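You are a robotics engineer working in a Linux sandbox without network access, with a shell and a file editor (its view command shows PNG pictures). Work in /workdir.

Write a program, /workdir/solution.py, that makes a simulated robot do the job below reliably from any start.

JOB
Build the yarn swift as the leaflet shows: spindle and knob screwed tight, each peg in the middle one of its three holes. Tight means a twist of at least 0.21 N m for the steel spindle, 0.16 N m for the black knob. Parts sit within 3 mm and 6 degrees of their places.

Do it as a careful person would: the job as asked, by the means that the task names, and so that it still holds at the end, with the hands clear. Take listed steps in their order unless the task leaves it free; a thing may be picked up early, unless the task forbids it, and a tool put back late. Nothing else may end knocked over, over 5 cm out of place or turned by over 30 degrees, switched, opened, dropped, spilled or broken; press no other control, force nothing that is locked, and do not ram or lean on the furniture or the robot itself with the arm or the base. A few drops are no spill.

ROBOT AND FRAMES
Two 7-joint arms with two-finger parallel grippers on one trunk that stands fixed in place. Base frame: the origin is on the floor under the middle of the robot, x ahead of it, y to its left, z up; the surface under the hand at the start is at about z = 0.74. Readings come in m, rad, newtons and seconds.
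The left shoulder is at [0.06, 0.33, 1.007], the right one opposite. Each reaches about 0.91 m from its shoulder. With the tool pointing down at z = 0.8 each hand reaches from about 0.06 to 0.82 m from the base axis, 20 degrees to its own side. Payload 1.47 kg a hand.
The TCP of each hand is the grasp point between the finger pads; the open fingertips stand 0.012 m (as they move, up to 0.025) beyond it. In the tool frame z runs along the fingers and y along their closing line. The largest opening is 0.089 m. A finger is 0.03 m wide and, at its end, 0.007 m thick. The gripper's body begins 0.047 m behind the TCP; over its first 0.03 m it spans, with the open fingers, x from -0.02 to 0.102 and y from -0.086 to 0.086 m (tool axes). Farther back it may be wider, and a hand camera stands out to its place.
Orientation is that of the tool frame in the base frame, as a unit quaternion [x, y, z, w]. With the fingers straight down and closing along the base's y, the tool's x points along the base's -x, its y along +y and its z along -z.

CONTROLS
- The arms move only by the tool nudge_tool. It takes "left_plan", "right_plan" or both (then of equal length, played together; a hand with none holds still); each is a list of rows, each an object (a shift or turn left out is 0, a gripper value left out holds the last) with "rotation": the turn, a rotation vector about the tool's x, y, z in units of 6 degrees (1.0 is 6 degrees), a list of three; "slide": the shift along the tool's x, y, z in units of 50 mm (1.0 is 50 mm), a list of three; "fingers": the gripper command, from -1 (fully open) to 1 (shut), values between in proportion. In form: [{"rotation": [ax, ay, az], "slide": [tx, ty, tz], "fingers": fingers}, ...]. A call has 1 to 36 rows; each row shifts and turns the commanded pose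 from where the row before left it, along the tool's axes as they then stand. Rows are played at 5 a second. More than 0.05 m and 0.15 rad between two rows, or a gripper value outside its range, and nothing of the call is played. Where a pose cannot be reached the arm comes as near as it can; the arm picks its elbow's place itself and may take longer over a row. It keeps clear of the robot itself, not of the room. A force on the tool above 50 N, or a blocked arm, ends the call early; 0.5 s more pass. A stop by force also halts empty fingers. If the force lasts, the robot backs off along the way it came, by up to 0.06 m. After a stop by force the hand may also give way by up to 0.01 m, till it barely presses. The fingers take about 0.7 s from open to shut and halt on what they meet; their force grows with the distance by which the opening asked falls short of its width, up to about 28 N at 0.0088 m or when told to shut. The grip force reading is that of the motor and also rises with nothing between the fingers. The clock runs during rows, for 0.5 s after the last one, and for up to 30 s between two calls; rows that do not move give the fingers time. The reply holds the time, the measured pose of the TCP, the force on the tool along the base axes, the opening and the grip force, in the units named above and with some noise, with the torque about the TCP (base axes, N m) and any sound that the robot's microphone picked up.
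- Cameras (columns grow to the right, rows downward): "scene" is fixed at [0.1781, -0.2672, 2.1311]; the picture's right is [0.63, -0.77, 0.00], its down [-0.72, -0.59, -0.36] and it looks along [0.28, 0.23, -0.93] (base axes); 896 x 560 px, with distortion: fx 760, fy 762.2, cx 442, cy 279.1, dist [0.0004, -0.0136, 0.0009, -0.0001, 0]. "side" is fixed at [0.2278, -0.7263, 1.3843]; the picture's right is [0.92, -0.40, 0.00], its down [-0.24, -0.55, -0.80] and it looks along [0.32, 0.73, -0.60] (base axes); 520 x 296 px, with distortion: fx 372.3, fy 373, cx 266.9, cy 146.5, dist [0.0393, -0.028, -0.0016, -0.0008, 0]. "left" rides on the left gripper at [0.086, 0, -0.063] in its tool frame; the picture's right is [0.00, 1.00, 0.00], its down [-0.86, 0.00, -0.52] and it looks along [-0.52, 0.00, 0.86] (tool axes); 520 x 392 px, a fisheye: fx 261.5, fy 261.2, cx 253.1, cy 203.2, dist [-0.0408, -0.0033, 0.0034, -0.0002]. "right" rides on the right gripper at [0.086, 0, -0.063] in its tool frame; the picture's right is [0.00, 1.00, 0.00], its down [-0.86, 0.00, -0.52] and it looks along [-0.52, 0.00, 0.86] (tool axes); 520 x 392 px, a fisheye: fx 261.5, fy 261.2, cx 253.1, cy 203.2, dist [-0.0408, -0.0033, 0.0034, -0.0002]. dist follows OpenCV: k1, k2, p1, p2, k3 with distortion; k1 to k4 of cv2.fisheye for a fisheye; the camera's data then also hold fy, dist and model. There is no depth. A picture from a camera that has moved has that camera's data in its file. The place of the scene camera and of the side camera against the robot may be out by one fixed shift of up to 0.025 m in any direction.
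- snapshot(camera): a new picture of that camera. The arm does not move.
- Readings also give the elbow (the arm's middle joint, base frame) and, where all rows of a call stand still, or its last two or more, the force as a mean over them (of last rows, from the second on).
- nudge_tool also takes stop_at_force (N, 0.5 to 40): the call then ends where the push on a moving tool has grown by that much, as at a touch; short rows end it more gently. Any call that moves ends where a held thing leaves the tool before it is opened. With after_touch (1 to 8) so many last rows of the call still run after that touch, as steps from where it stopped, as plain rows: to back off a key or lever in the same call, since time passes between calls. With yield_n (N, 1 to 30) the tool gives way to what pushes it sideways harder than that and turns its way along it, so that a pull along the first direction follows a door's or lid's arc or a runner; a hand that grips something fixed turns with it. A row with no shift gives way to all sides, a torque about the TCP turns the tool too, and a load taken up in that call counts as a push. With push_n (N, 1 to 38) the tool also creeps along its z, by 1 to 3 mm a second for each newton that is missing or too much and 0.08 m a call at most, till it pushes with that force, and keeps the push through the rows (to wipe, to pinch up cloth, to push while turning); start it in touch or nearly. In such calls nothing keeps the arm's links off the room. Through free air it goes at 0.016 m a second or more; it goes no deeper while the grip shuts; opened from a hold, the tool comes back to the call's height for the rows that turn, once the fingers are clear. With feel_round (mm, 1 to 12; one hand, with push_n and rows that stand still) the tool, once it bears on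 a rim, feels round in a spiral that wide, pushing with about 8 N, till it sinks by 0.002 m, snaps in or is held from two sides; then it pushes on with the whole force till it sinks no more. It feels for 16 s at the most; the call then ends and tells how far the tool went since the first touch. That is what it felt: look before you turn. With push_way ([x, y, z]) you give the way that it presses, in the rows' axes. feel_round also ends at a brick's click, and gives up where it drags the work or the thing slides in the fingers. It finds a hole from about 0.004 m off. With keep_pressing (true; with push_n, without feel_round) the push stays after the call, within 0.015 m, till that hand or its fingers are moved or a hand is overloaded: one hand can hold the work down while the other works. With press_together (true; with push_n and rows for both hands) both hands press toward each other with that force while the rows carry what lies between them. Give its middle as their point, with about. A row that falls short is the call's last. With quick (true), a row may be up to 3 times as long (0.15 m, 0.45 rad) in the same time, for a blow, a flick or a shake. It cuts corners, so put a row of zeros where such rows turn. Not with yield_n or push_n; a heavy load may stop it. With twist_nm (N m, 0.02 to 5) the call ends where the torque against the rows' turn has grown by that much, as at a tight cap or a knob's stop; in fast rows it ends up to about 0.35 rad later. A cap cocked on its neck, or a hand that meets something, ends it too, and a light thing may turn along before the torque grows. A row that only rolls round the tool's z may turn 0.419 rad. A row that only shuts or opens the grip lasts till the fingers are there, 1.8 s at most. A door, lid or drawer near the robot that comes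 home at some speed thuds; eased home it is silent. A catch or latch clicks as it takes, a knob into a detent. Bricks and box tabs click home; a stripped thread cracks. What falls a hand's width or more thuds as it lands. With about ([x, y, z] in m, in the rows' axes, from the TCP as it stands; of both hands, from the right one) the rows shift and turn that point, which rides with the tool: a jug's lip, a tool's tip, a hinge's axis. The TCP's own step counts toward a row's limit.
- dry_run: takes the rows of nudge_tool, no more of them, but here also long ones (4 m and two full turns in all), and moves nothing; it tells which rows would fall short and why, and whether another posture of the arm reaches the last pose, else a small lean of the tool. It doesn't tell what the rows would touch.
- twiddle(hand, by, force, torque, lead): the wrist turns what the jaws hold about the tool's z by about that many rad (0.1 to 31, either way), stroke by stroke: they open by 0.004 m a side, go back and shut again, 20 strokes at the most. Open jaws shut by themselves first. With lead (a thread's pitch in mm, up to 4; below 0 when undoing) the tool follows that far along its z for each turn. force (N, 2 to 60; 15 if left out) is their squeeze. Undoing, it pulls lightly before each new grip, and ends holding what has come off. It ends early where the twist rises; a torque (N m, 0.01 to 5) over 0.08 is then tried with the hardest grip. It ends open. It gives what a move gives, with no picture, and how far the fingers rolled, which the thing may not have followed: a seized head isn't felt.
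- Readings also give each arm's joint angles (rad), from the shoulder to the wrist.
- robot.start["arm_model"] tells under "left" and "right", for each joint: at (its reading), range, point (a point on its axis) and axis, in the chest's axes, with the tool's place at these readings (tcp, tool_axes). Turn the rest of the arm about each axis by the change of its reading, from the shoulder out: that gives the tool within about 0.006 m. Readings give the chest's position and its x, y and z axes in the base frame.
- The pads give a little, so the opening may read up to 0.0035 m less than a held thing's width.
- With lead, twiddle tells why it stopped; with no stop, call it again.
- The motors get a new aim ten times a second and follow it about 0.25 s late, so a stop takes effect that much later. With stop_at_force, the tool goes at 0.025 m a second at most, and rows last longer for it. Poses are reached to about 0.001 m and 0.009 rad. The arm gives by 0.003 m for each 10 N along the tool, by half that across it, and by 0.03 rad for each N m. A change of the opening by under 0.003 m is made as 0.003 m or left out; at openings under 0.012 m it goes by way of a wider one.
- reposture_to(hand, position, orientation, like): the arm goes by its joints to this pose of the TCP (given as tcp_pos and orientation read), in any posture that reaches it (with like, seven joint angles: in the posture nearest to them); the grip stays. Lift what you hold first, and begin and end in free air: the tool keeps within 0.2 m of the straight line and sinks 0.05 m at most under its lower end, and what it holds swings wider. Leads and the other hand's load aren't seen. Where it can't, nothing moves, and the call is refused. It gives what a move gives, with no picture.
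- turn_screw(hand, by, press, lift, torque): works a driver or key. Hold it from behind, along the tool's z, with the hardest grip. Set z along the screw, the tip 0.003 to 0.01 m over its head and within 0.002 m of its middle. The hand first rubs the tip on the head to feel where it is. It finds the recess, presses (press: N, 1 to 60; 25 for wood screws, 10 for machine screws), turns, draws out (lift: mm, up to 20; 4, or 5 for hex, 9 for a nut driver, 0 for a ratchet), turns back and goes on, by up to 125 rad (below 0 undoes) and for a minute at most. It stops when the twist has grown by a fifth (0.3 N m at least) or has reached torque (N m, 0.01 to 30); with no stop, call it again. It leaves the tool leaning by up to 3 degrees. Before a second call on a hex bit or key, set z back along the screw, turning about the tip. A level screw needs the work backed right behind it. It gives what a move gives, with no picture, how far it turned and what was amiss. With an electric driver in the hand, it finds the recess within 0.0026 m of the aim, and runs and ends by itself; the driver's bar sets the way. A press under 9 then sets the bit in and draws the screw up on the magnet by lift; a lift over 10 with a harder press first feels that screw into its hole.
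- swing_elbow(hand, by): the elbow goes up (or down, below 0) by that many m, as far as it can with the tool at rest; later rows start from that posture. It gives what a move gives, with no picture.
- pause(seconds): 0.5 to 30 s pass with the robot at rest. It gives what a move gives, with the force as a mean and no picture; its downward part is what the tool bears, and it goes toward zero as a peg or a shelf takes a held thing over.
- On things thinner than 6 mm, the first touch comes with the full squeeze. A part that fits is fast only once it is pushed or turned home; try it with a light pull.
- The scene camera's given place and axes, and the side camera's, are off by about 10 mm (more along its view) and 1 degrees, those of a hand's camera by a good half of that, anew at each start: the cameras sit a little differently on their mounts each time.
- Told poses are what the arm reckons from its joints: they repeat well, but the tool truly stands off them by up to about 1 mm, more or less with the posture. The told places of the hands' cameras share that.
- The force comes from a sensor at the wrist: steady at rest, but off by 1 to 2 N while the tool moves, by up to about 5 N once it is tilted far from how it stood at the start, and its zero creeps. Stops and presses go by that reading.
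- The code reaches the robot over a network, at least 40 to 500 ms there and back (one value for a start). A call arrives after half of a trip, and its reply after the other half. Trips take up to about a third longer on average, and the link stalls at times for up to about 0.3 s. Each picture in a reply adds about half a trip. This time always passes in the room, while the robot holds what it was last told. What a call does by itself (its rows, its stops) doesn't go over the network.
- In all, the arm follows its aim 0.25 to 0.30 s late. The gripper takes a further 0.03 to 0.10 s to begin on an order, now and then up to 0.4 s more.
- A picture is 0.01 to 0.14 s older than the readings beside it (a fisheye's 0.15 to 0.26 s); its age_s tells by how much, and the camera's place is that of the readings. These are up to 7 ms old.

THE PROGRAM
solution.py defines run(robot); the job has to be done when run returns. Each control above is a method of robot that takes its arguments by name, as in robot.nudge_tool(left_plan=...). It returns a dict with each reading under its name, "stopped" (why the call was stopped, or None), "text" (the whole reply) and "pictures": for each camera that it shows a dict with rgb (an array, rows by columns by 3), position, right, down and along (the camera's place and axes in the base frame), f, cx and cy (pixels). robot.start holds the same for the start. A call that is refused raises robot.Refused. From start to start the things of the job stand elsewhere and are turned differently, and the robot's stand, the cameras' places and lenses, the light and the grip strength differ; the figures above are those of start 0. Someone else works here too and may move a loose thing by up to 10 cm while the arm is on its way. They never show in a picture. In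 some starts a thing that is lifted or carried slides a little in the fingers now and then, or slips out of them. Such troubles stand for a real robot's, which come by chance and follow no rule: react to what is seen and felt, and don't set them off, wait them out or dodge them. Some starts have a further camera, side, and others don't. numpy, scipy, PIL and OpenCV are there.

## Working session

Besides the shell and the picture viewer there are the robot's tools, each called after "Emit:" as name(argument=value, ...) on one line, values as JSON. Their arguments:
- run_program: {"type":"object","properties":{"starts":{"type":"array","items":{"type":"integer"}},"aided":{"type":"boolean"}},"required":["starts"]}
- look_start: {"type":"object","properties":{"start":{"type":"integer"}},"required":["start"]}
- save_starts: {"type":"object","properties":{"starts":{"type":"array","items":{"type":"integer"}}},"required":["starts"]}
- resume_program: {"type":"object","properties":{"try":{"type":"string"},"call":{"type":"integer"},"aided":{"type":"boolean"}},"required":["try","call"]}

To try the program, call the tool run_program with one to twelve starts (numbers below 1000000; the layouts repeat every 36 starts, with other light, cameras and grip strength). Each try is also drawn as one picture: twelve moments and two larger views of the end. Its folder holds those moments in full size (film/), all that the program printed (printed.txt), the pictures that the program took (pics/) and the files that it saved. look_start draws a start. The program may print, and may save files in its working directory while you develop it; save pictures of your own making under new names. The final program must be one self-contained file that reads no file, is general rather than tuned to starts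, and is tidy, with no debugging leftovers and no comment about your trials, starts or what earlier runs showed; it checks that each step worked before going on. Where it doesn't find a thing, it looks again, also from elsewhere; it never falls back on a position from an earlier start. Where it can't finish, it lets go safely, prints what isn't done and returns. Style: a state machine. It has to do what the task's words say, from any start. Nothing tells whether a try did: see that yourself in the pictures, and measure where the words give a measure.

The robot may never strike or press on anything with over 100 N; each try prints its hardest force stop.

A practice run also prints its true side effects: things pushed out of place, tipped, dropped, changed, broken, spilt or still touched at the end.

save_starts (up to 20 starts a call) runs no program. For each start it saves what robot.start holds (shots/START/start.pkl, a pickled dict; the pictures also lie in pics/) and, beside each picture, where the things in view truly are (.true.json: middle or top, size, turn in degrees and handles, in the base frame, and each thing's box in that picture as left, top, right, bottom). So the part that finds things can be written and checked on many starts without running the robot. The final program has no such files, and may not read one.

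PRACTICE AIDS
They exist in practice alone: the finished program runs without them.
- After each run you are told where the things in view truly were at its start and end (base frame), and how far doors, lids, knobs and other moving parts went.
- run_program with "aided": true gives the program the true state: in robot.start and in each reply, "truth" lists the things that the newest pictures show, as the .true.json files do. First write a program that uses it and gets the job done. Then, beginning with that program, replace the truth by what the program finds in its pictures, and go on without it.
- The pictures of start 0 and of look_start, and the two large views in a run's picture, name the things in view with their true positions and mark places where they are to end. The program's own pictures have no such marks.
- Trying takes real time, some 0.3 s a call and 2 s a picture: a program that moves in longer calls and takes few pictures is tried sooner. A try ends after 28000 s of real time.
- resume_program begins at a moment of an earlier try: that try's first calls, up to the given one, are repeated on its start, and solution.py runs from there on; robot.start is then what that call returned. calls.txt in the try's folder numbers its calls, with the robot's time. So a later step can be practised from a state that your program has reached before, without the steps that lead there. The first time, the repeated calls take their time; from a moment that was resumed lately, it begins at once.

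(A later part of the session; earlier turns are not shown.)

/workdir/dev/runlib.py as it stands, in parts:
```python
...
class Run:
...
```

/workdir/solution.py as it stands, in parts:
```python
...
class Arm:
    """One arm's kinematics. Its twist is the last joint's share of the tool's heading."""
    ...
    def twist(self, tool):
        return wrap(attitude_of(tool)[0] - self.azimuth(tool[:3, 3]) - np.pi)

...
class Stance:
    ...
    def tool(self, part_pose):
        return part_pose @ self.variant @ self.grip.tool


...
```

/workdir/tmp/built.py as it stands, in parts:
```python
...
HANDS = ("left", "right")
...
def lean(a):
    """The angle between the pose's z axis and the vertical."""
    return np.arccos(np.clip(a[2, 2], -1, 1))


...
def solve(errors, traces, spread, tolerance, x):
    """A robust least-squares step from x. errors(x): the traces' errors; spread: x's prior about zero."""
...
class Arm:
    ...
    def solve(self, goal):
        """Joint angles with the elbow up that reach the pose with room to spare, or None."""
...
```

```bash
cd /workdir; cp tmp/final_v4.py solution.py; sed -n '/FETCH knob/,$p' runs/066_start156/notes.txt | cut -c1-170 | head -48; cat > tmp/t1.py <<'E'
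import sys; sys.path.insert(0,'dev')
from runlib import *
R=Run('066_start156')
first=next(i for i,(n,k,r) in enumerate(R.log) if isinstance(r,str))
for i in range(first-26,first+9):
    n,k,r=R.log[i]
    if n=='snapshot': print(i+1,'snap'); continue
    if isinstance(r,str): print(i+1,n,'REFUSED',{a:np.round(b,2).tolist() if a!='hand' else b for a,b in k.items()}); continue
    T=tool(r,'right'); print(i+1,n[:5],len(k.get('right_plan',[])),np.round(T[:3,3]*1000),'tw %.0f'%np.degrees(Arm(R.start,'right').twist(T)),r['right_joint angles'],r['right_elbow'],[l[:110] for l in r['text'].split('\n') if 'reach' in l or 'short' in l])
print(Arm(R.start,'right').limits)
E
python3 tmp/t1.py
```

```text
202 t=473 FETCH knob
   202 regrasp knob right 6.06 1.84 [0.35 -0.22]
   204 sight knob [1.2 -0.42 0.00] 1.00 30
   208 grip 29.70 28.30 [0.30 -0.20 -0.30]
   209 weight 0.30
   211   ERR knob [0.52 0.03 -2.0] tilt 0 0.27
   211 load 1 [-2.2 -0.18 -0.05] [0.03 0.14 -0.00] 0.91 20
   213 put -1.55
214 t=521 FETCH knob
   214 plan right right 0.71 0.00 2.95 60.00
   216 sight knob [0.93 0.31 0.00] 0.93 39
   219 grip 30.00 28.10 [0.10 0.50 -0.40]
   220 weight 0.20
220 t=534 MOUNT knob
   221 !! right hand out of reach, approached as far as the arm can: row 7 (row 7: joint 6, 7 at its end (1 is at the shoulder); short by 0.009 m and 0.052 rad)
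   221 travel fell short right [104.6 115.5 40.7] [-0.456, 1.391, 1.747, 1.997, 1.808, -1.656, -3.06]
   222 !! right hand out of reach, approached as far as the arm can: row 1 (row 1: joint 6, 7 at its end (1 is at the shoulder); short by 0.01 m and 0.0 rad)
   223 REFUSED reposture_to it found no way there; nothing moved
   223 MISHAP reposture_to was refused: it found no way there; nothing moved
223 t=538 RECOVER knob
224 t=539 SEARCH knob
   227 !! right hand out of reach, approached as far as the arm can: row 13 (row 13: joint 6, 7 at its end (1 is at the shoulder); short by 0.002 m and 0.122 rad)
   227 travel fell short right [-3.5 4.0 0.40] [-0.375, 1.244, 1.768, 1.874, 1.937, -1.651, -3.06]
   228 !! right hand out of reach, approached as far as the arm can: row 1 (row 1: joint 6, 7 at its end (1 is at the shoulder); short by 0.019 m and 0.0 rad)
   229 REFUSED reposture_to it found no way there; nothing moved
   229 MISHAP reposture_to was refused: it found no way there; nothing moved
229 t=547 RECOVER knob
230 t=549 SEARCH knob
   233 !! right hand out of reach, approached as far as the arm can: row 13 (row 13: joint 6, 7 at its end (1 is at the shoulder); short by 0.002 m and 0.122 rad)
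   233 travel fell short right [-3.1 3.7 0.90] [-0.374, 1.248, 1.772, 1.88, 1.932, -1.651, -3.056]
   234 !! right hand out of reach, approached as far as the arm can: row 1 (row 1: joint 6, 7 at its end (1 is at the shoulder); short by 0.019 m and 0.0 rad)
   235 REFUSED reposture_to it found no way there; nothing moved
   235 MISHAP reposture_to was refused: it found no way there; nothing moved
235 t=557 RECOVER knob
236 t=558 SEARCH knob
   239 !! right hand out of reach, approached as far as the arm can: row 13 (row 13: joint 6, 7 at its end (1 is at the shoulder); short by 0.002 m and 0.122 rad)
   239 travel fell short right [-3.9 4.6 1.4] [-0.374, 1.248, 1.768, 1.876, 1.932, -1.653, -3.06]
   240 !! right hand out of reach, approached as far as the arm can: row 1 (row 1: joint 6, 7 at its end (1 is at the shoulder); short by 0.019 m and 0.0 rad)
   241 REFUSED reposture_to it found no way there; nothing moved
   241 MISHAP reposture_to was refused: it found no way there; nothing moved
241 t=567 RECOVER knob
242 t=568 SEARCH knob
   245 !! right hand out of reach, approached as far as the arm can: row 13 (row 13: joint 6, 7 at its end (1 is at the shoulder); short by 0.003 m and 0.122 rad)
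   245 travel fell short right [-4.1 3.8 -0.10] [-0.37, 1.248, 1.768, 1.864, 1.941, -1.656, -3.061]
   246 !! right hand out of reach, approached as far as the arm can: row 1 (row 1: joint 6, 7 at its end (1 is at the shoulder); short by 0.019 m and 0.0 rad)
   247 REFUSED reposture_to it found no way there; nothing moved
   247 MISHAP reposture_to was refused: it found no way there; nothing moved
247 t=577 RECOVER knob
197 nudge 3 [519. -32. 886.] tw -3 [0.288, 0.351, 0.319, 1.85, -0.127, 0.955, 0.147] [0.1969, -0.2719, 1.265] []
198 nudge 3 [522. -30. 887.] tw -3 [0.293, 0.361, 0.318, 1.831, -0.136, 0.97, 0.145] [0.1992, -0.2709, 1.2629] []
199 nudge 3 [520. -32. 887.] tw -4 [0.288, 0.353, 0.319, 1.845, -0.127, 0.958, 0.145] [0.1971, -0.2719, 1.265] []
200 nudge 20 [520. -31. 860.] tw -3 [0.297, 0.386, 0.309, 1.88, -0.15, 0.887, 0.162] [0.2049, -0.2689, 1.26] []
201 nudge 8 [521. -30. 920.] tw -3 [0.29, 0.309, 0.323, 1.803, -0.115, 1.033, 0.14] [0.186, -0.275, 1.2709] []
202 snap
203 nudge 17 [ 864. -211. 1025.] tw 22 [-0.15, 0.794, 0.408, 1.143, 0.159, 0.489, -0.611] [0.3031, -0.346, 1.1779] []
204 snap
205 nudge 36 [ 864. -215.  850.] tw 22 [-0.201, 1.042, 0.49, 1.258, 0.169, 0.173, -0.78] [0.336, -0.3612, 1.115] []
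206 nudge 18 [ 863. -216.  770.] tw 22 [-0.202, 1.222, 0.527, 1.187, 0.141, 0.087, -0.85] [0.35, -0.3619, 1.064] []
207 nudge 3 [ 865. -213.  773.] tw 22 [-0.192, 1.22, 0.52, 1.178, 0.143, 0.094, -0.843] [0.3501, -0.36, 1.065] []
208 nudge 1 [ 864. -214.  773.] tw 22 [-0.19, 1.216, 0.515, 1.183, 0.145, 0.087, -0.836] [0.3502, -0.3589, 1.066] []
209 nudge 4 [ 864. -213.  802.] tw 22 [-0.19, 1.145, 0.501, 1.222, 0.152, 0.113, -0.806] [0.3449, -0.36, 1.0858] []
210 nudge 21 [ 348. -213.  817.] tw -52 [0.901, 0.379, 0.305, 2.714, 1.738, -0.96, -0.056] [0.1442, -0.1993, 1.2611] []
211 snap
212 nudge 1 [ 348. -212.  815.] tw -52 [0.897, 0.386, 0.305, 2.709, 1.737, -0.953, -0.059] [0.145, -0.198, 1.2599] []
213 nudge 16 [ 349. -213.  773.] tw -52 [0.925, 0.559, 0.262, 2.704, 1.59, -0.963, 0.143] [0.168, -0.1629, 1.229] []
214 nudge 8 [ 348. -213.  832.] tw -52 [0.88, 0.316, 0.319, 2.7, 1.801, -0.955, -0.152] [0.136, -0.213, 1.27] []
215 nudge 18 [ 355. -215.  826.] tw 24 [-0.569, 0.374, 1.131, 2.269, 2.644, -0.764, -3.025] [0.1931, -0.3588, 1.2719] []
216 snap
217 nudge 15 [ 354. -216.  770.] tw 24 [-0.51, 0.59, 1.133, 2.337, 2.286, -0.733, -2.672] [0.2421, -0.3768, 1.2381] []
218 nudge 3 [ 355. -216.  771.] tw 24 [-0.522, 0.579, 1.141, 2.346, 2.286, -0.721, -2.674] [0.239, -0.3781, 1.24] []
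219 nudge 1 [ 355. -216.  771.] tw 24 [-0.522, 0.579, 1.141, 2.346, 2.286, -0.721, -2.672] [0.239, -0.3781, 1.24] []
220 nudge 4 [ 355. -216.  800.] tw 24 [-0.623, 0.546, 1.255, 2.325, 2.367, -0.787, -2.745] [0.2241, -0.3871, 1.2492] []
221 nudge 19 [ 416. -147.  868.] tw 58 [-0.456, 1.391, 1.747, 1.997, 1.808, -1.656, -3.06] [0.3398, -0.41, 1.068] ['right hand out of reach, approached as far as the arm can: row 7 (row 7: joint 6, 7 at its end (1 is at the sh']
222 nudge 6 [ 415. -146.  885.] tw 58 [-0.456, 1.347, 1.765, 1.983, 1.85, -1.655, -3.067] [0.3369, -0.4091, 1.082] ['right hand out of reach, approached as far as the arm can: row 1 (row 1: joint 6, 7 at its end (1 is at the sh']
223 reposture_to REFUSED {'hand': 'right', 'position': [0.38, -0.44, 1.03], 'like': [-0.33, -0.48, -0.0, 2.31, -0.0, 1.31, -0.0], 'orientation': [0.99, -0.17, -0.0, -0.0]}
224 nudge 1 [ 415. -146.  885.] tw 58 [-0.457, 1.347, 1.765, 1.983, 1.85, -1.655, -3.067] [0.3369, -0.4091, 1.082] []
225 nudge 16 [ 445. -146.  920.] tw -25 [-0.417, 0.862, 1.429, 1.737, 2.262, -1.354, -1.95] [0.289, -0.375, 1.192] []
226 snap
227 nudge 17 [ 414. -120.  920.] tw 53 [-0.375, 1.244, 1.768, 1.874, 1.937, -1.651, -3.06] [0.334, -0.3819, 1.1111] ['right hand out of reach, approached as far as the arm can: row 13 (row 13: joint 6, 7 at its end (1 is at the ']
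228 nudge 4 [ 412. -121.  929.] tw 53 [-0.374, 1.232, 1.782, 1.864, 1.951, -1.662, -3.061] [0.3329, -0.3821, 1.1149] ['right hand out of reach, approached as far as the arm can: row 1 (row 1: joint 6, 7 at its end (1 is at the sh']
229 reposture_to REFUSED {'hand': 'right', 'position': [0.38, -0.44, 1.03], 'like': [-0.33, -0.48, -0.0, 2.31, -0.0, 1.31, -0.0], 'orientation': [0.99, -0.17, -0.0, -0.0]}
230 nudge 1 [ 412. -121.  928.] tw 53 [-0.374, 1.232, 1.782, 1.864, 1.951, -1.662, -3.061] [0.3329, -0.3821, 1.1149] []
231 nudge 16 [ 445. -146.  920.] tw -26 [-0.405, 0.843, 1.403, 1.728, 2.285, -1.344, -1.969] [0.2871, -0.3709, 1.1959] []
[[-3.054  3.054]
 [-2.025  2.059]
 [-3.054  3.054]
 [-0.052  3.159]
 [-3.054  3.054]
 [-1.658  3.107]
 [-3.054  3.054]]
```

```bash
cd /workdir; cat > tmp/flips.py <<'E'
import sys; sys.path.insert(0,'dev')
from runlib import *
import glob,os,collections
hist=collections.Counter()
for d in sorted(glob.glob('runs/0[346]*_start*')):
    if not os.path.exists(d+'/log.pkl') or d[5:8] not in ('033','036','043','060','045','066'): continue
    R=Run(os.path.basename(d)); arms={h:Arm(R.start,h) for h in HANDS}
    st={int(w[0]):w[2]+' '+' '.join(w[3:]) for w in (l.split() for l in open(d+'/notes.txt') if l[0].isdigit())}
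    cur=''; prev=R.start; shown=0
    for i,(name,k,r) in enumerate(R.log):
        cur=st.get(i,cur)
        if name=='snapshot': continue
        h=k.get('hand') or ('left' if 'left_plan' in k else 'right')
        if name=='reposture_to' and not cur.startswith('SURVEY') and cur:
            q=np.array(prev[h+'_joint angles']); dq=np.abs(q-k['like']).max()
            if dq>1.5 and (shown:=shown+1)<4 or (dq>1.5 and isinstance(r,dict)): print('   REPOST',d[5:],i+1,cur,'from',np.round(prev[h+'_tcp_pos'],2),q.round(1),'to',np.round(k['position'],2),'REFUSED' if isinstance(r,str) else 'ok %.1fs'%(r['time_s']-prev['time_s']))
        if not isinstance(r,dict): continue
        prev=r
        if name=='nudge_tool' and len(k.get(h+'_plan',[]))>=10 and not set(k)&{'push_n','twist_nm','stop_at_force'} and r[h+'_tcp_pos'][2]<1.0:
            T=tool(r,h); q=np.array(r[h+'_joint angles']); u=arms[h].solve(T); tilt=np.degrees(np.pi-lean(T))
            dq=np.inf if u is None else np.abs(u-q).max()
            hist[tilt>20, min(int(dq/0.4),5) if np.isfinite(dq) else 9]+=1
            if q[5]<-0.3 and d[5:8]!='066' or (d[5:8]=='066' and 205<i<222): print(d[5:],i+1,cur,'tilt %.0f'%tilt,q.round(1),None if u is None else u.round(1))
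print(sorted(hist.items()))
E
python3 tmp/flips.py 2>&1 | cut -c1-200 | tail -70
```

```text
   REPOST 033_start28 274 SEARCH spindle from [ 0.56 -0.25  0.98] [ 0.   0.2  0.1  1.7  0.1  1.4 -2.6] to [ 0.38 -0.44  1.03] ok 4.0s
   REPOST 033_start43 69 FETCH spindle from [ 0.38 -0.44  1.03] [-2.6  0.7  2.5  2.3 -0.4  1.4  0.4] to [ 0.38 -0.44  1.03] ok 3.8s
   REPOST 033_start43 124 TIGHTEN spindle from [0.38 0.44 1.03] [-2.3  0.9  2.3  2.3 -0.6  1.5  0.6] to [0.38 0.44 1.03] ok 3.5s
033_start43 245 TIGHTEN knob tilt 50 [-0.2  0.4  0.9  2.6  0.2 -0.6 -0.5] [ 0.3  0.2  0.4  2.6 -0.2 -0.6 -0. ]
   REPOST 033_start43 265 TURN_ARMS peg 4 from [0.38 0.44 1.03] [-2.6  0.7  2.5  2.3 -0.4  1.4  0.4] to [0.38 0.44 1.03] ok 4.0s
   REPOST 033_start43 604 FETCH peg 3 from [ 0.38 -0.44  1.03] [-2.3  0.8  2.3  2.3 -0.6  1.5  0.5] to [ 0.38 -0.44  1.03] ok 3.9s
   REPOST 033_start43 709 SEARCH peg 3 from [ 0.38 -0.44  1.03] [-2.3  0.8  2.3  2.3 -0.6  1.5  0.6] to [ 0.38 -0.44  1.03] ok 3.6s
   REPOST 033_start43 734 RECOVER peg 3 from [0.38 0.44 1.03] [-2.3  0.9  2.3  2.3 -0.6  1.5  0.6] to [0.38 0.44 1.03] ok 3.6s
   REPOST 033_start47 91 FETCH walnut foot from [ 0.38 -0.44  1.03] [-2.5  0.7  2.4  2.3 -0.5  1.4  0.4] to [ 0.38 -0.44  1.03] ok 3.7s
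   REPOST 033_start47 136 HAND_OVER spindle from [0.38 0.44 1.03] [-2.6  0.6  2.5  2.3 -0.4  1.4  0.4] to [0.38 0.44 1.03] ok 4.2s
033_start47 300 TIGHTEN knob tilt 50 [ 2.5 -0.5 -1.7  2.7  0.4 -0.6 -0.8] [ 1.1  0.2 -0.7  2.7 -0.5 -0.7  0.3]
   REPOST 033_start48 256 TIGHTEN knob from [ 0.38 -0.44  1.03] [ 1.2 -1.2 -0.9  2.2 -0.8  1.8  0.8] to [ 0.38 -0.44  1.03] ok 2.5s
033_start48 257 TIGHTEN knob tilt 50 [ 2.7 -0.3 -2.   2.8  0.1 -0.7 -0.4] [ 0.9  0.2 -0.4  2.7 -0.4 -0.7  0.2]
   REPOST 033_start67 137 SEARCH spindle from [0.42 0.11 0.97] [ 3.1 -0.9 -1.6  1.5 -0.9  1.6  0.2] to [0.4  0.16 1.03] REFUSED
   REPOST 033_start67 145 SEARCH spindle from [0.43 0.11 0.97] [ 3.1 -1.  -1.6  1.5 -1.   1.6  0.2] to [0.4  0.16 1.03] REFUSED
   REPOST 033_start67 153 SEARCH spindle from [0.42 0.11 0.97] [ 3.1 -0.9 -1.6  1.5 -0.9  1.6  0.2] to [0.4  0.16 1.03] REFUSED
   REPOST 033_start67 199 GIVE_UP spindle from [ 0.38 -0.44  1.03] [ 1.2 -1.2 -0.9  2.2 -0.8  1.8  0.9] to [ 0.38 -0.44  1.03] ok 2.5s
033_start69 489 MOUNT peg 3 tilt 1 [-0.   1.1  1.4  1.2  2.1 -1.6 -2.6] [ 0.5  0.2  0.   1.9  0.   1.  -0.1]
033_start69 518 PRESS peg 3 tilt 0 [ 0.   1.1  1.4  1.1  2.1 -1.7 -2.7] [ 0.5  0.2  0.   1.9  0.   1.1 -0.1]
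033_start69 522 TURN_ARMS peg 4 tilt 0 [ 0.5  1.1  1.1  0.8  2.2 -1.5 -1.5] [ 0.9  0.3 -0.   1.8 -0.   1.   1.3]
033_start69 527 TURN_ARMS peg 4 tilt 1 [-0.2  1.2  1.4  1.5  2.  -1.4 -3. ] [ 0.5  0.2 -0.   2.1 -0.   0.8 -0.6]
033_start69 530 FETCH peg 4 tilt 0 [ 0.   1.3  1.2  0.5  2.  -1.7 -3. ] [ 0.2  0.4 -0.   1.8 -0.   1.  -0.2]
   REPOST 033_start69 532 FETCH peg 4 from [0.61 0.23 0.9 ] [-0.   1.3  1.2  0.5  2.  -1.7 -3. ] to [0.68 0.3  1.03] ok 4.8s
   REPOST 036_start74 249 TIGHTEN spindle from [0.38 0.44 1.03] [-2.2  0.9  2.3  2.3 -0.6  1.6  0.6] to [0.38 0.44 1.03] ok 4.1s
   REPOST 036_start74 258 SEARCH spindle from [ 0.38 -0.44  1.03] [-2.4  0.7  2.4  2.3 -0.5  1.5  0.5] to [ 0.38 -0.44  1.03] ok 3.8s
   REPOST 036_start74 316 TIGHTEN spindle from [0.38 0.44 1.03] [ 0.7  0.1 -1.1  1.8 -3.1 -1.3  3. ] to [0.38 0.44 1.03] ok 5.6s
   REPOST 036_start76 93 HAND_OVER spindle from [0.38 0.44 1.03] [-2.6  0.7  2.4  2.3 -0.4  1.4  0.4] to [0.38 0.44 1.03] ok 4.8s
036_start77 93 HAND_OVER spindle tilt 45 [-0.7  0.5  1.3  2.8 -0.  -0.5 -0.7] [ 1.1  0.  -0.3  2.5  2.2  0.3 -2.4]
   REPOST 036_start77 106 HAND_OVER spindle from [0.38 0.44 1.03] [-2.6  0.6  2.5  2.3 -0.4  1.4  0.4] to [0.38 0.44 1.03] ok 4.3s
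   REPOST 036_start77 220 FETCH spacer from [0.38 0.44 1.03] [-2.6  0.7  2.5  2.3 -0.4  1.4  0.4] to [0.38 0.44 1.03] ok 4.0s
036_start78 84 HAND_OVER spindle tilt 45 [-0.8  0.6  1.4  2.8  0.4 -0.5 -1. ] [ 1.1  0.  -0.3  2.5  2.2  0.3 -2.4]
   REPOST 036_start78 97 HAND_OVER spindle from [0.38 0.44 1.03] [-2.2 -0.3  1.6  1.8 -2.8 -1.3  2.8] to [0.38 0.44 1.03] ok 4.7s
   REPOST 036_start80 100 HAND_OVER spindle from [0.38 0.44 1.03] [-1.5  0.8  1.9  1.9  2.4 -1.5 -2.3] to [0.38 0.44 1.03] ok 6.0s
   REPOST 036_start80 137 TIGHTEN spindle from [0.38 0.44 1.03] [-2.4  0.8  2.3  2.3 -0.5  1.5  0.5] to [0.38 0.44 1.03] ok 4.2s
   REPOST 036_start81 151 TIGHTEN spindle from [ 0.38 -0.44  1.03] [-1.6  0.6  1.8  1.9  2.5 -1.5 -2.5] to [ 0.38 -0.44  1.03] ok 5.4s
036_start81 273 TIGHTEN knob tilt 50 [ 2.3 -0.6 -1.6  2.9  0.5 -0.8 -0.9] [ 1.2  0.1 -0.9  2.9 -0.5 -0.7  0.3]
   REPOST 036_start85 135 TIGHTEN spindle from [0.38 0.44 1.03] [ 0.8  0.1 -1.2  1.8 -3.1 -1.3  3. ] to [0.38 0.44 1.03] ok 5.8s
   REPOST 036_start86 107 HAND_OVER spindle from [0.38 0.44 1.03] [-2.6  0.6  2.5  2.3 -0.4  1.4  0.4] to [0.38 0.44 1.03] ok 3.7s
036_start86 255 TIGHTEN knob tilt 50 [ 2.1 -0.4 -1.6  2.9  0.3 -0.7 -0.7] [ 1.5  0.2 -1.2  2.9 -0.6 -0.8  0.4]
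   REPOST 036_start87 137 TIGHTEN spindle from [0.38 0.44 1.03] [-2.6  0.7  2.5  2.3 -0.4  1.4  0.4] to [0.38 0.44 1.03] ok 4.3s
   REPOST 036_start87 498 TURN_ARMS peg 1 from [0.38 0.44 1.03] [-2.2  0.9  2.3  2.3 -0.7  1.6  0.7] to [0.38 0.44 1.03] ok 4.9s
036_start88 62 HAND_OVER spindle tilt 45 [-0.7  0.5  1.3  2.8  0.1 -0.5 -0.7] [ 1.1  0.  -0.3  2.5  2.2  0.3 -2.4]
   REPOST 036_start88 75 HAND_OVER spindle from [0.38 0.44 1.03] [-2.6  0.6  2.5  2.3 -0.4  1.4  0.4] to [0.38 0.44 1.03] ok 4.7s
   REPOST 036_start88 116 TIGHTEN spindle from [0.38 0.44 1.03] [ 1.   0.1 -1.4  1.8 -3.  -1.3  3. ] to [0.38 0.44 1.03] ok 5.2s
   REPOST 043_start100 142 TIGHTEN spindle from [0.38 0.44 1.03] [-2.6  0.6  2.5  2.3 -0.4  1.4  0.4] to [0.38 0.44 1.03] ok 4.3s
043_start100 256 TIGHTEN knob tilt 50 [ 1.4  0.3 -1.1  2.7 -0.7 -0.8  0.5] [ 1.1  0.2 -0.7  2.7 -0.6 -0.7  0.3]
   REPOST 043_start89 147 TIGHTEN spindle from [ 0.38 -0.44  1.03] [-1.6  0.5  1.8  1.9  2.6 -1.4 -2.5] to [ 0.38 -0.44  1.03] ok 7.2s
   REPOST 043_start90 127 TIGHTEN spindle from [0.38 0.44 1.03] [-2.3  0.8  2.3  2.3 -0.6  1.5  0.6] to [0.38 0.44 1.03] ok 3.8s
   REPOST 043_start92 137 TIGHTEN spindle from [0.38 0.44 1.03] [ 0.6  0.1 -1.   1.8 -3.1 -1.3  3.1] to [0.38 0.44 1.03] ok 5.2s
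043_start92 246 FETCH knob tilt 48 [ 0.3  0.7  0.8  2.3  0.4 -0.6 -0.8] [ 0.4  0.6  0.5  2.3  0.2 -0.5 -0.5]
   REPOST 043_start92 252 FETCH knob from [ 0.38 -0.44  1.03] [-2.6  0.6  2.5  2.3 -0.4  1.4  0.4] to [ 0.38 -0.44  1.03] ok 4.1s
   REPOST 043_start93 124 TIGHTEN spindle from [0.38 0.44 1.03] [-2.5  0.7  2.4  2.3 -0.5  1.4  0.5] to [0.38 0.44 1.03] ok 3.5s
   REPOST 043_start95 124 TIGHTEN spindle from [0.38 0.44 1.03] [-2.4  0.8  2.3  2.3 -0.5  1.5  0.5] to [0.38 0.44 1.03] ok 3.5s
   REPOST 043_start96 112 TIGHTEN spindle from [0.38 0.44 1.03] [ 0.8  0.1 -1.2  1.8 -3.  -1.3  3. ] to [0.38 0.44 1.03] ok 5.3s
   REPOST 043_start97 129 TIGHTEN spindle from [ 0.38 -0.44  1.03] [-1.6  0.6  1.8  1.9  2.6 -1.4 -2.5] to [ 0.38 -0.44  1.03] ok 7.2s
   REPOST 043_start98 149 TIGHTEN spindle from [0.38 0.44 1.03] [-2.6  0.7  2.5  2.3 -0.4  1.4  0.4] to [0.38 0.44 1.03] ok 4.0s
   REPOST 043_start98 481 INSPECT peg 4 from [ 0.38 -0.44  1.03] [-2.4  0.8  2.3  2.3 -0.5  1.5  0.5] to [ 0.38 -0.44  1.03] ok 3.7s
   REPOST 045_start106 202 TIGHTEN spindle from [0.38 0.44 1.03] [-2.1  1.   2.3  2.2 -0.7  1.6  0.7] to [0.38 0.44 1.03] ok 3.4s
   REPOST 060_start125 217 RECOVER upper ring from [ 0.38 -0.44  1.03] [-2.4  0.8  2.4  2.3 -0.5  1.5  0.5] to [ 0.38 -0.44  1.03] ok 4.3s
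   REPOST 060_start125 498 TURN_ARMS peg 1 from [0.38 0.44 1.03] [-2.2  0.9  2.3  2.3 -0.6  1.5  0.6] to [0.38 0.44 1.03] ok 4.0s
   REPOST 060_start134 161 TIGHTEN spindle from [0.38 0.44 1.03] [-2.3  0.8  2.3  2.3 -0.6  1.5  0.6] to [0.38 0.44 1.03] ok 3.7s
060_start134 278 TIGHTEN knob tilt 50 [ 1.4 -0.8 -1.3  3.   0.3 -0.3 -1.2] [ 1.1 -0.5 -0.8  2.8  2.   0.2 -2.6]
066_start156 210 FETCH knob tilt 48 [ 0.9  0.4  0.3  2.7  1.7 -1.  -0.1] [ 0.3 -0.2  0.5  2.9 -1.3  0.7  2.5]
066_start156 215 FETCH knob tilt 0 [-0.6  0.4  1.1  2.3  2.6 -0.8 -3. ] [ 0.4 -0.3 -0.   2.8  0.   0.6 -0.4]
066_start156 221 MOUNT knob tilt 0 [-0.5  1.4  1.7  2.   1.8 -1.7 -3.1] [ 0.5 -0.1 -0.   2.4 -0.   0.8 -1. ]
   REPOST 066_start156 223 MOUNT knob from [ 0.42 -0.15  0.88] [-0.5  1.3  1.8  2.   1.8 -1.7 -3.1] to [ 0.38 -0.44  1.03] REFUSED
   REPOST 066_start156 229 SEARCH knob from [ 0.41 -0.12  0.93] [-0.4  1.2  1.8  1.9  2.  -1.7 -3.1] to [ 0.38 -0.44  1.03] REFUSED
   REPOST 066_start156 235 SEARCH knob from [ 0.41 -0.12  0.93] [-0.4  1.2  1.8  1.9  1.9 -1.7 -3.1] to [ 0.38 -0.44  1.03] REFUSED
   REPOST 066_start156 303 GIVE_UP knob from [ 0.38 -0.44  1.03] [-1.5  0.7  1.9  1.9  2.4 -1.5 -2.3] to [ 0.38 -0.44  1.03] ok 5.1s
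[((np.False_, 0), 1614), ((np.False_, 1), 923), ((np.False_, 2), 196), ((np.False_, 3), 30), ((np.False_, 4), 20), ((np.False_, 5), 106), ((np.True_, 0), 136), ((np.True_, 1), 43), ((np.True_, 2), 29)
```

```bash
cd /workdir && wc -l src/*.py && cat src/c_arms.py
```

```text
   312 src/a_geometry.py
   556 src/b_vision.py
   212 src/c_arms.py
   316 src/d_plan.py
   330 src/e_scene.py
   468 src/f_skills.py
   440 src/g_machine.py
  2634 total


# ---------------------------------------------------------------------------------------------
# The arms
# ---------------------------------------------------------------------------------------------

ROW_SHIFT, ROW_TURN, ROW_ROLL = 0.05, 0.14, 0.41
WRIST, WRIST_CRANK, ARM_LENGTH = np.array([0, 0, -0.247]), 0.076, 0.645
STRAIGHT_WRIST, LEAST_BEND = -0.15, 0.2
STILL = {"slide": [0.0, 0.0, 0.0]}


class Mishap(Exception):
    """A step did not go as planned. place: where to look for the trouble, if not under the hands."""

    def __init__(self, text, place=None):
        super().__init__(text)
        self.place = place


def attitude_of(tool):
    """The tool's heading, and the rotation vector that swings it away from pointing straight down."""
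    swing = unit(np.cross(-UP, tool[:3, 2])) * np.arccos(np.clip(-tool[2, 2], -1, 1))
    return bearing(-(turn(*-swing) @ tool)[:3, 0]), swing


class Arm:
    """One arm's kinematics. Its twist is the last joint's share of the tool's heading."""

    def __init__(self, start, hand):
        model = start["arm_model"][hand]
        chest = pose(np.array(start["chest axes"]).T, start["chest position"])
        self.side = SIDE[hand]
        self.zero, self.limits = np.array(model["at"]), np.array(model["range"])
        self.pivots = apply(chest, model["point"])
        self.axes = unit(np.array(model["axis"]) @ chest[:3, :3].T)
        self.home = chest @ pose(np.array(model["tool_axes"]).T, model["tcp"])

    def azimuth(self, place):
        return bearing(place - self.pivots[0])

    def twist(self, tool):
        return wrap(attitude_of(tool)[0] - self.azimuth(tool[:3, 3]) - np.pi)

    def upright(self, place, twist=0.0):
        """The pose at this place that points straight down."""
        return moved(pointing_down(self.azimuth(place) + np.pi + twist), place)

    def strain(self, tool):
        """A cost for how awkward the pose is."""
        tilt = np.pi - lean(tool)
        if tilt > 95 * DEG or self.side * tool[1, 3] < -0.22 or (twist := abs(self.twist(tool))) > 155 * DEG:
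            return np.inf
        wrist = norm((apply(tool, WRIST) - self.pivots[0])[:2])
        return (twist / (100 * DEG)) ** 4 + (tilt / (45 * DEG)) ** 2 + 2 * wrist + 40 * max(wrist - 0.66, 0)

    def drawn_in(self, tool):
        """The pose, brought toward the shoulder if the arm is too short for it."""
        way = apply(tool, WRIST) - self.pivots[0]
        excess = np.hypot(norm(np.cross(way, tool[:3, 2])) - WRIST_CRANK, way @ tool[:3, 2]) - ARM_LENGTH
        return moved(tool, -1.1 * max(excess, 0) * unit(way * [1, 1, 0]))

    def span(self, tool):
        """Points on the way from the shoulder to the wrist, seen from above."""
        return np.linspace(self.pivots[0], apply(tool, WRIST), 24)[:, :2]

    def forward(self, angles):
        """The tool's pose, and each joint's pivot and axis."""
        chain, pivots, axes = np.eye(4), [], []
        for pivot, axis, angle in zip(self.pivots, self.axes, angles - self.zero):
            pivots.append(apply(chain, pivot))
            axes.append(chain[:3, :3] @ axis)
            step = turn(*axis * angle)
            step[:3, 3] = pivot - step[:3, :3] @ pivot
            chain = chain @ step
        return chain @ self.home, np.array(pivots), np.array(axes)

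    def solve(self, goal):
        """Joint angles with the elbow up that reach the pose with room to spare, or None."""
        angles = np.array([-self.side * self.azimuth(goal[:3, 3]), 0.3, 0, 1.6, 0, 1.2, self.side * self.twist(goal)])
        low, high = self.limits[:, 0] + [0.1, 0.1, 0.1, 0.4, 0.1, 0.1, 0.2], self.limits[:, 1] - 0.2
        for _ in range(30):
            tool, pivots, axes = self.forward(angles)
            error = np.r_[(goal - tool)[:3, 3], 0.3 * cv2.Rodrigues(goal[:3, :3] @ tool[:3, :3].T)[0].ravel()]
            if norm(error) < 1 * MM:
                return angles
            slopes = np.vstack([np.cross(axes, tool[:3, 3] - pivots).T, 0.3 * axes.T])
            step = slopes.T @ np.linalg.solve(slopes @ slopes.T + 4e-4 * np.eye(6), error)
            angles = np.clip(angles + step * min(1, 0.4 / np.abs(step).max()), low, high)
        return None

    def is_steady_at(self, tool):
        """Whether the arm reaches the pose in a posture that is not singular; near one, a load makes it shake."""
        angles = self.solve(tool) if np.isfinite(self.strain(tool)) else None
        return angles is not None and np.hypot(angles[1] * np.cos(angles[4]), angles[5] - STRAIGHT_WRIST) > LEAST_BEND

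    def reaches(self, *poses):
        return all(map(self.is_steady_at, poses))


def straight(start, goal, step):
    """Poses on the straight way to the goal, a row apart."""
    way, rotation = (goal - start)[:3, 3], rotation_between(start, goal)
    count = int(max(norm(way) / step, norm(rotation) / ROW_TURN)) + 1
    return [moved(start @ turn(*rotation * k / count), way * k / count) for k in range(1, count + 1)]


def arc(start, centre, angle, step=ROW_TURN):
    """Poses that turn about the upright line through centre, a row apart."""
    count = int(abs(angle) / step) + 1
    return [turned_about(start, centre, angle * k / count) for k in range(1, count + 1)]


def fingers_row(opening):
    return {"fingers": float(np.clip(1 - 2 * opening / WIDEST, -1, 1))}


class Rig:
    """The robot's controls in terms of poses, and its latest readings."""

    def __init__(self, robot):
        self.robot, self.readings, self.overloads = robot, robot.start, 0
        self.arms = {hand: Arm(robot.start, hand) for hand in HANDS}
        self.mounts = {hand: told_mount(robot.start["pictures"][hand], self.pose(hand)) for hand in HANDS}

    def pose(self, hand):
        return pose(Rotation.from_quat(self.readings[f"{hand}_orientation"]).as_matrix(), self.readings[f"{hand}_tcp_pos"])

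    def opening(self, hand):
        return self.readings[f"{hand}_gripper_width"]

    def force(self, hand):
        return np.array(self.readings[f"{hand}_contact_force"])

    def torque(self, hand, centre):
        """The torque on the tool about the upright line through centre."""
        return self.readings[f"{hand}_moment"][2] + np.cross(self.pose(hand)[:3, 3] - centre, self.force(hand))[2]

    def has_drifted(self, hand):
        """Whether the arm's posture is far from the usual one for its pose."""
        usual = self.arms[hand].solve(self.pose(hand))
        return usual is not None and np.abs(usual - self.readings[f"{hand}_joint angles"]).max() > 0.8

    def gripper(self, hand):
        return Body("gripper", gripper(self.opening(hand)), self.pose(hand))

    def call(self, control, **arguments):
        """Runs a control. True if it stopped at the force or torque that was asked for."""
        try:
            self.readings = getattr(self.robot, control)(**arguments)
        except self.robot.Refused as refusal:
            raise Mishap(f"{control} was refused: {refusal}") from refusal
        stopped = self.readings["stopped"]
        if stopped and "asked" not in stopped:
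            self.overloads += "passed its limit" in stopped
            raise Mishap(stopped)
        return bool(stopped)

    def play(self, hand, rows, **options):
        return any(self.call("nudge_tool", **{f"{hand}_plan": rows[first:first + 36]}, **options)
                   for first in range(0, len(rows), 36))

    def rows(self, hand, path):
        """The rows that take the tool through the poses, one for each unless it is too far."""
        start = self.pose(hand)
        path = [step for a, b in itertools.pairwise([start] + path) for step in straight(a, b, 0.048)]
        return [{"slide": ((inverse(a) @ b)[:3, 3] / ROW_SHIFT).tolist(),
                 "rotation": (rotation_between(a, b) / (6 * DEG)).tolist()}
                for a, b in itertools.pairwise([start] + path)]

    def move(self, hand, goal, step=0.03, rest=0, **options):
        """Goes straight to the goal and rests there for so many rows."""
        return self.play(hand, self.rows(hand, straight(self.pose(hand), goal, step)) + [STILL] * rest, **options)

    def shift_both(self, places, step, **options):
        """Shifts both hands together, each to its place."""
        ways = {hand: places[hand] - self.pose(hand)[:3, 3] for hand in HANDS}
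        shares = np.linspace(0, 1, int(max(map(norm, ways.values())) / step) + 2)[1:]
        return self.call("nudge_tool", **options, **{
            f"{hand}_plan": self.rows(hand, [moved(self.pose(hand), share * way) for share in shares]) + [STILL] * 2
            for hand, way in ways.items()})

    def is_at(self, hand, goal, distance, angle):
        now = self.pose(hand)
        return norm((goal - now)[:3, 3]) < distance and norm(rotation_between(now, goal)) < angle

    def move_exactly(self, hand, goal):
        for _ in range(3):
            self.move(hand, goal, 0.02, rest=2)
            if self.is_at(hand, goal, 0.45 * MM, 0.4 * DEG):
                break
        if not self.is_at(hand, goal, 3 * MM, 2 * DEG):
            raise Mishap(f"the {hand} hand does not come to rest at its goal")

    def reposture(self, hand, goal):
        angles = self.arms[hand].solve(goal)
        if angles is None:
            raise Mishap(f"the {hand} arm cannot reach its goal")
        self.call("reposture_to", hand=hand, position=goal[:3, 3].tolist(), like=angles.tolist(),
                  orientation=Rotation.from_matrix(goal[:3, :3]).as_quat().tolist())

    def set_fingers(self, hand, opening):
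        self.play(hand, [fingers_row(opening)])

    def roll_rows(self, angle):
        count = int(abs(angle) / ROW_ROLL) + 1
        return [{"rotation": [0.0, 0.0, float(angle / count / (6 * DEG))]}] * count

    def look(self, hand, covers=()):
        """A view from a hand that has come to rest. covers: what else is in the picture and to be left out."""
        picture = self.robot.snapshot(camera=hand)["pictures"][hand]
        return View(picture, hand, self.mounts[hand], [*map(self.gripper, HANDS), *covers])
```

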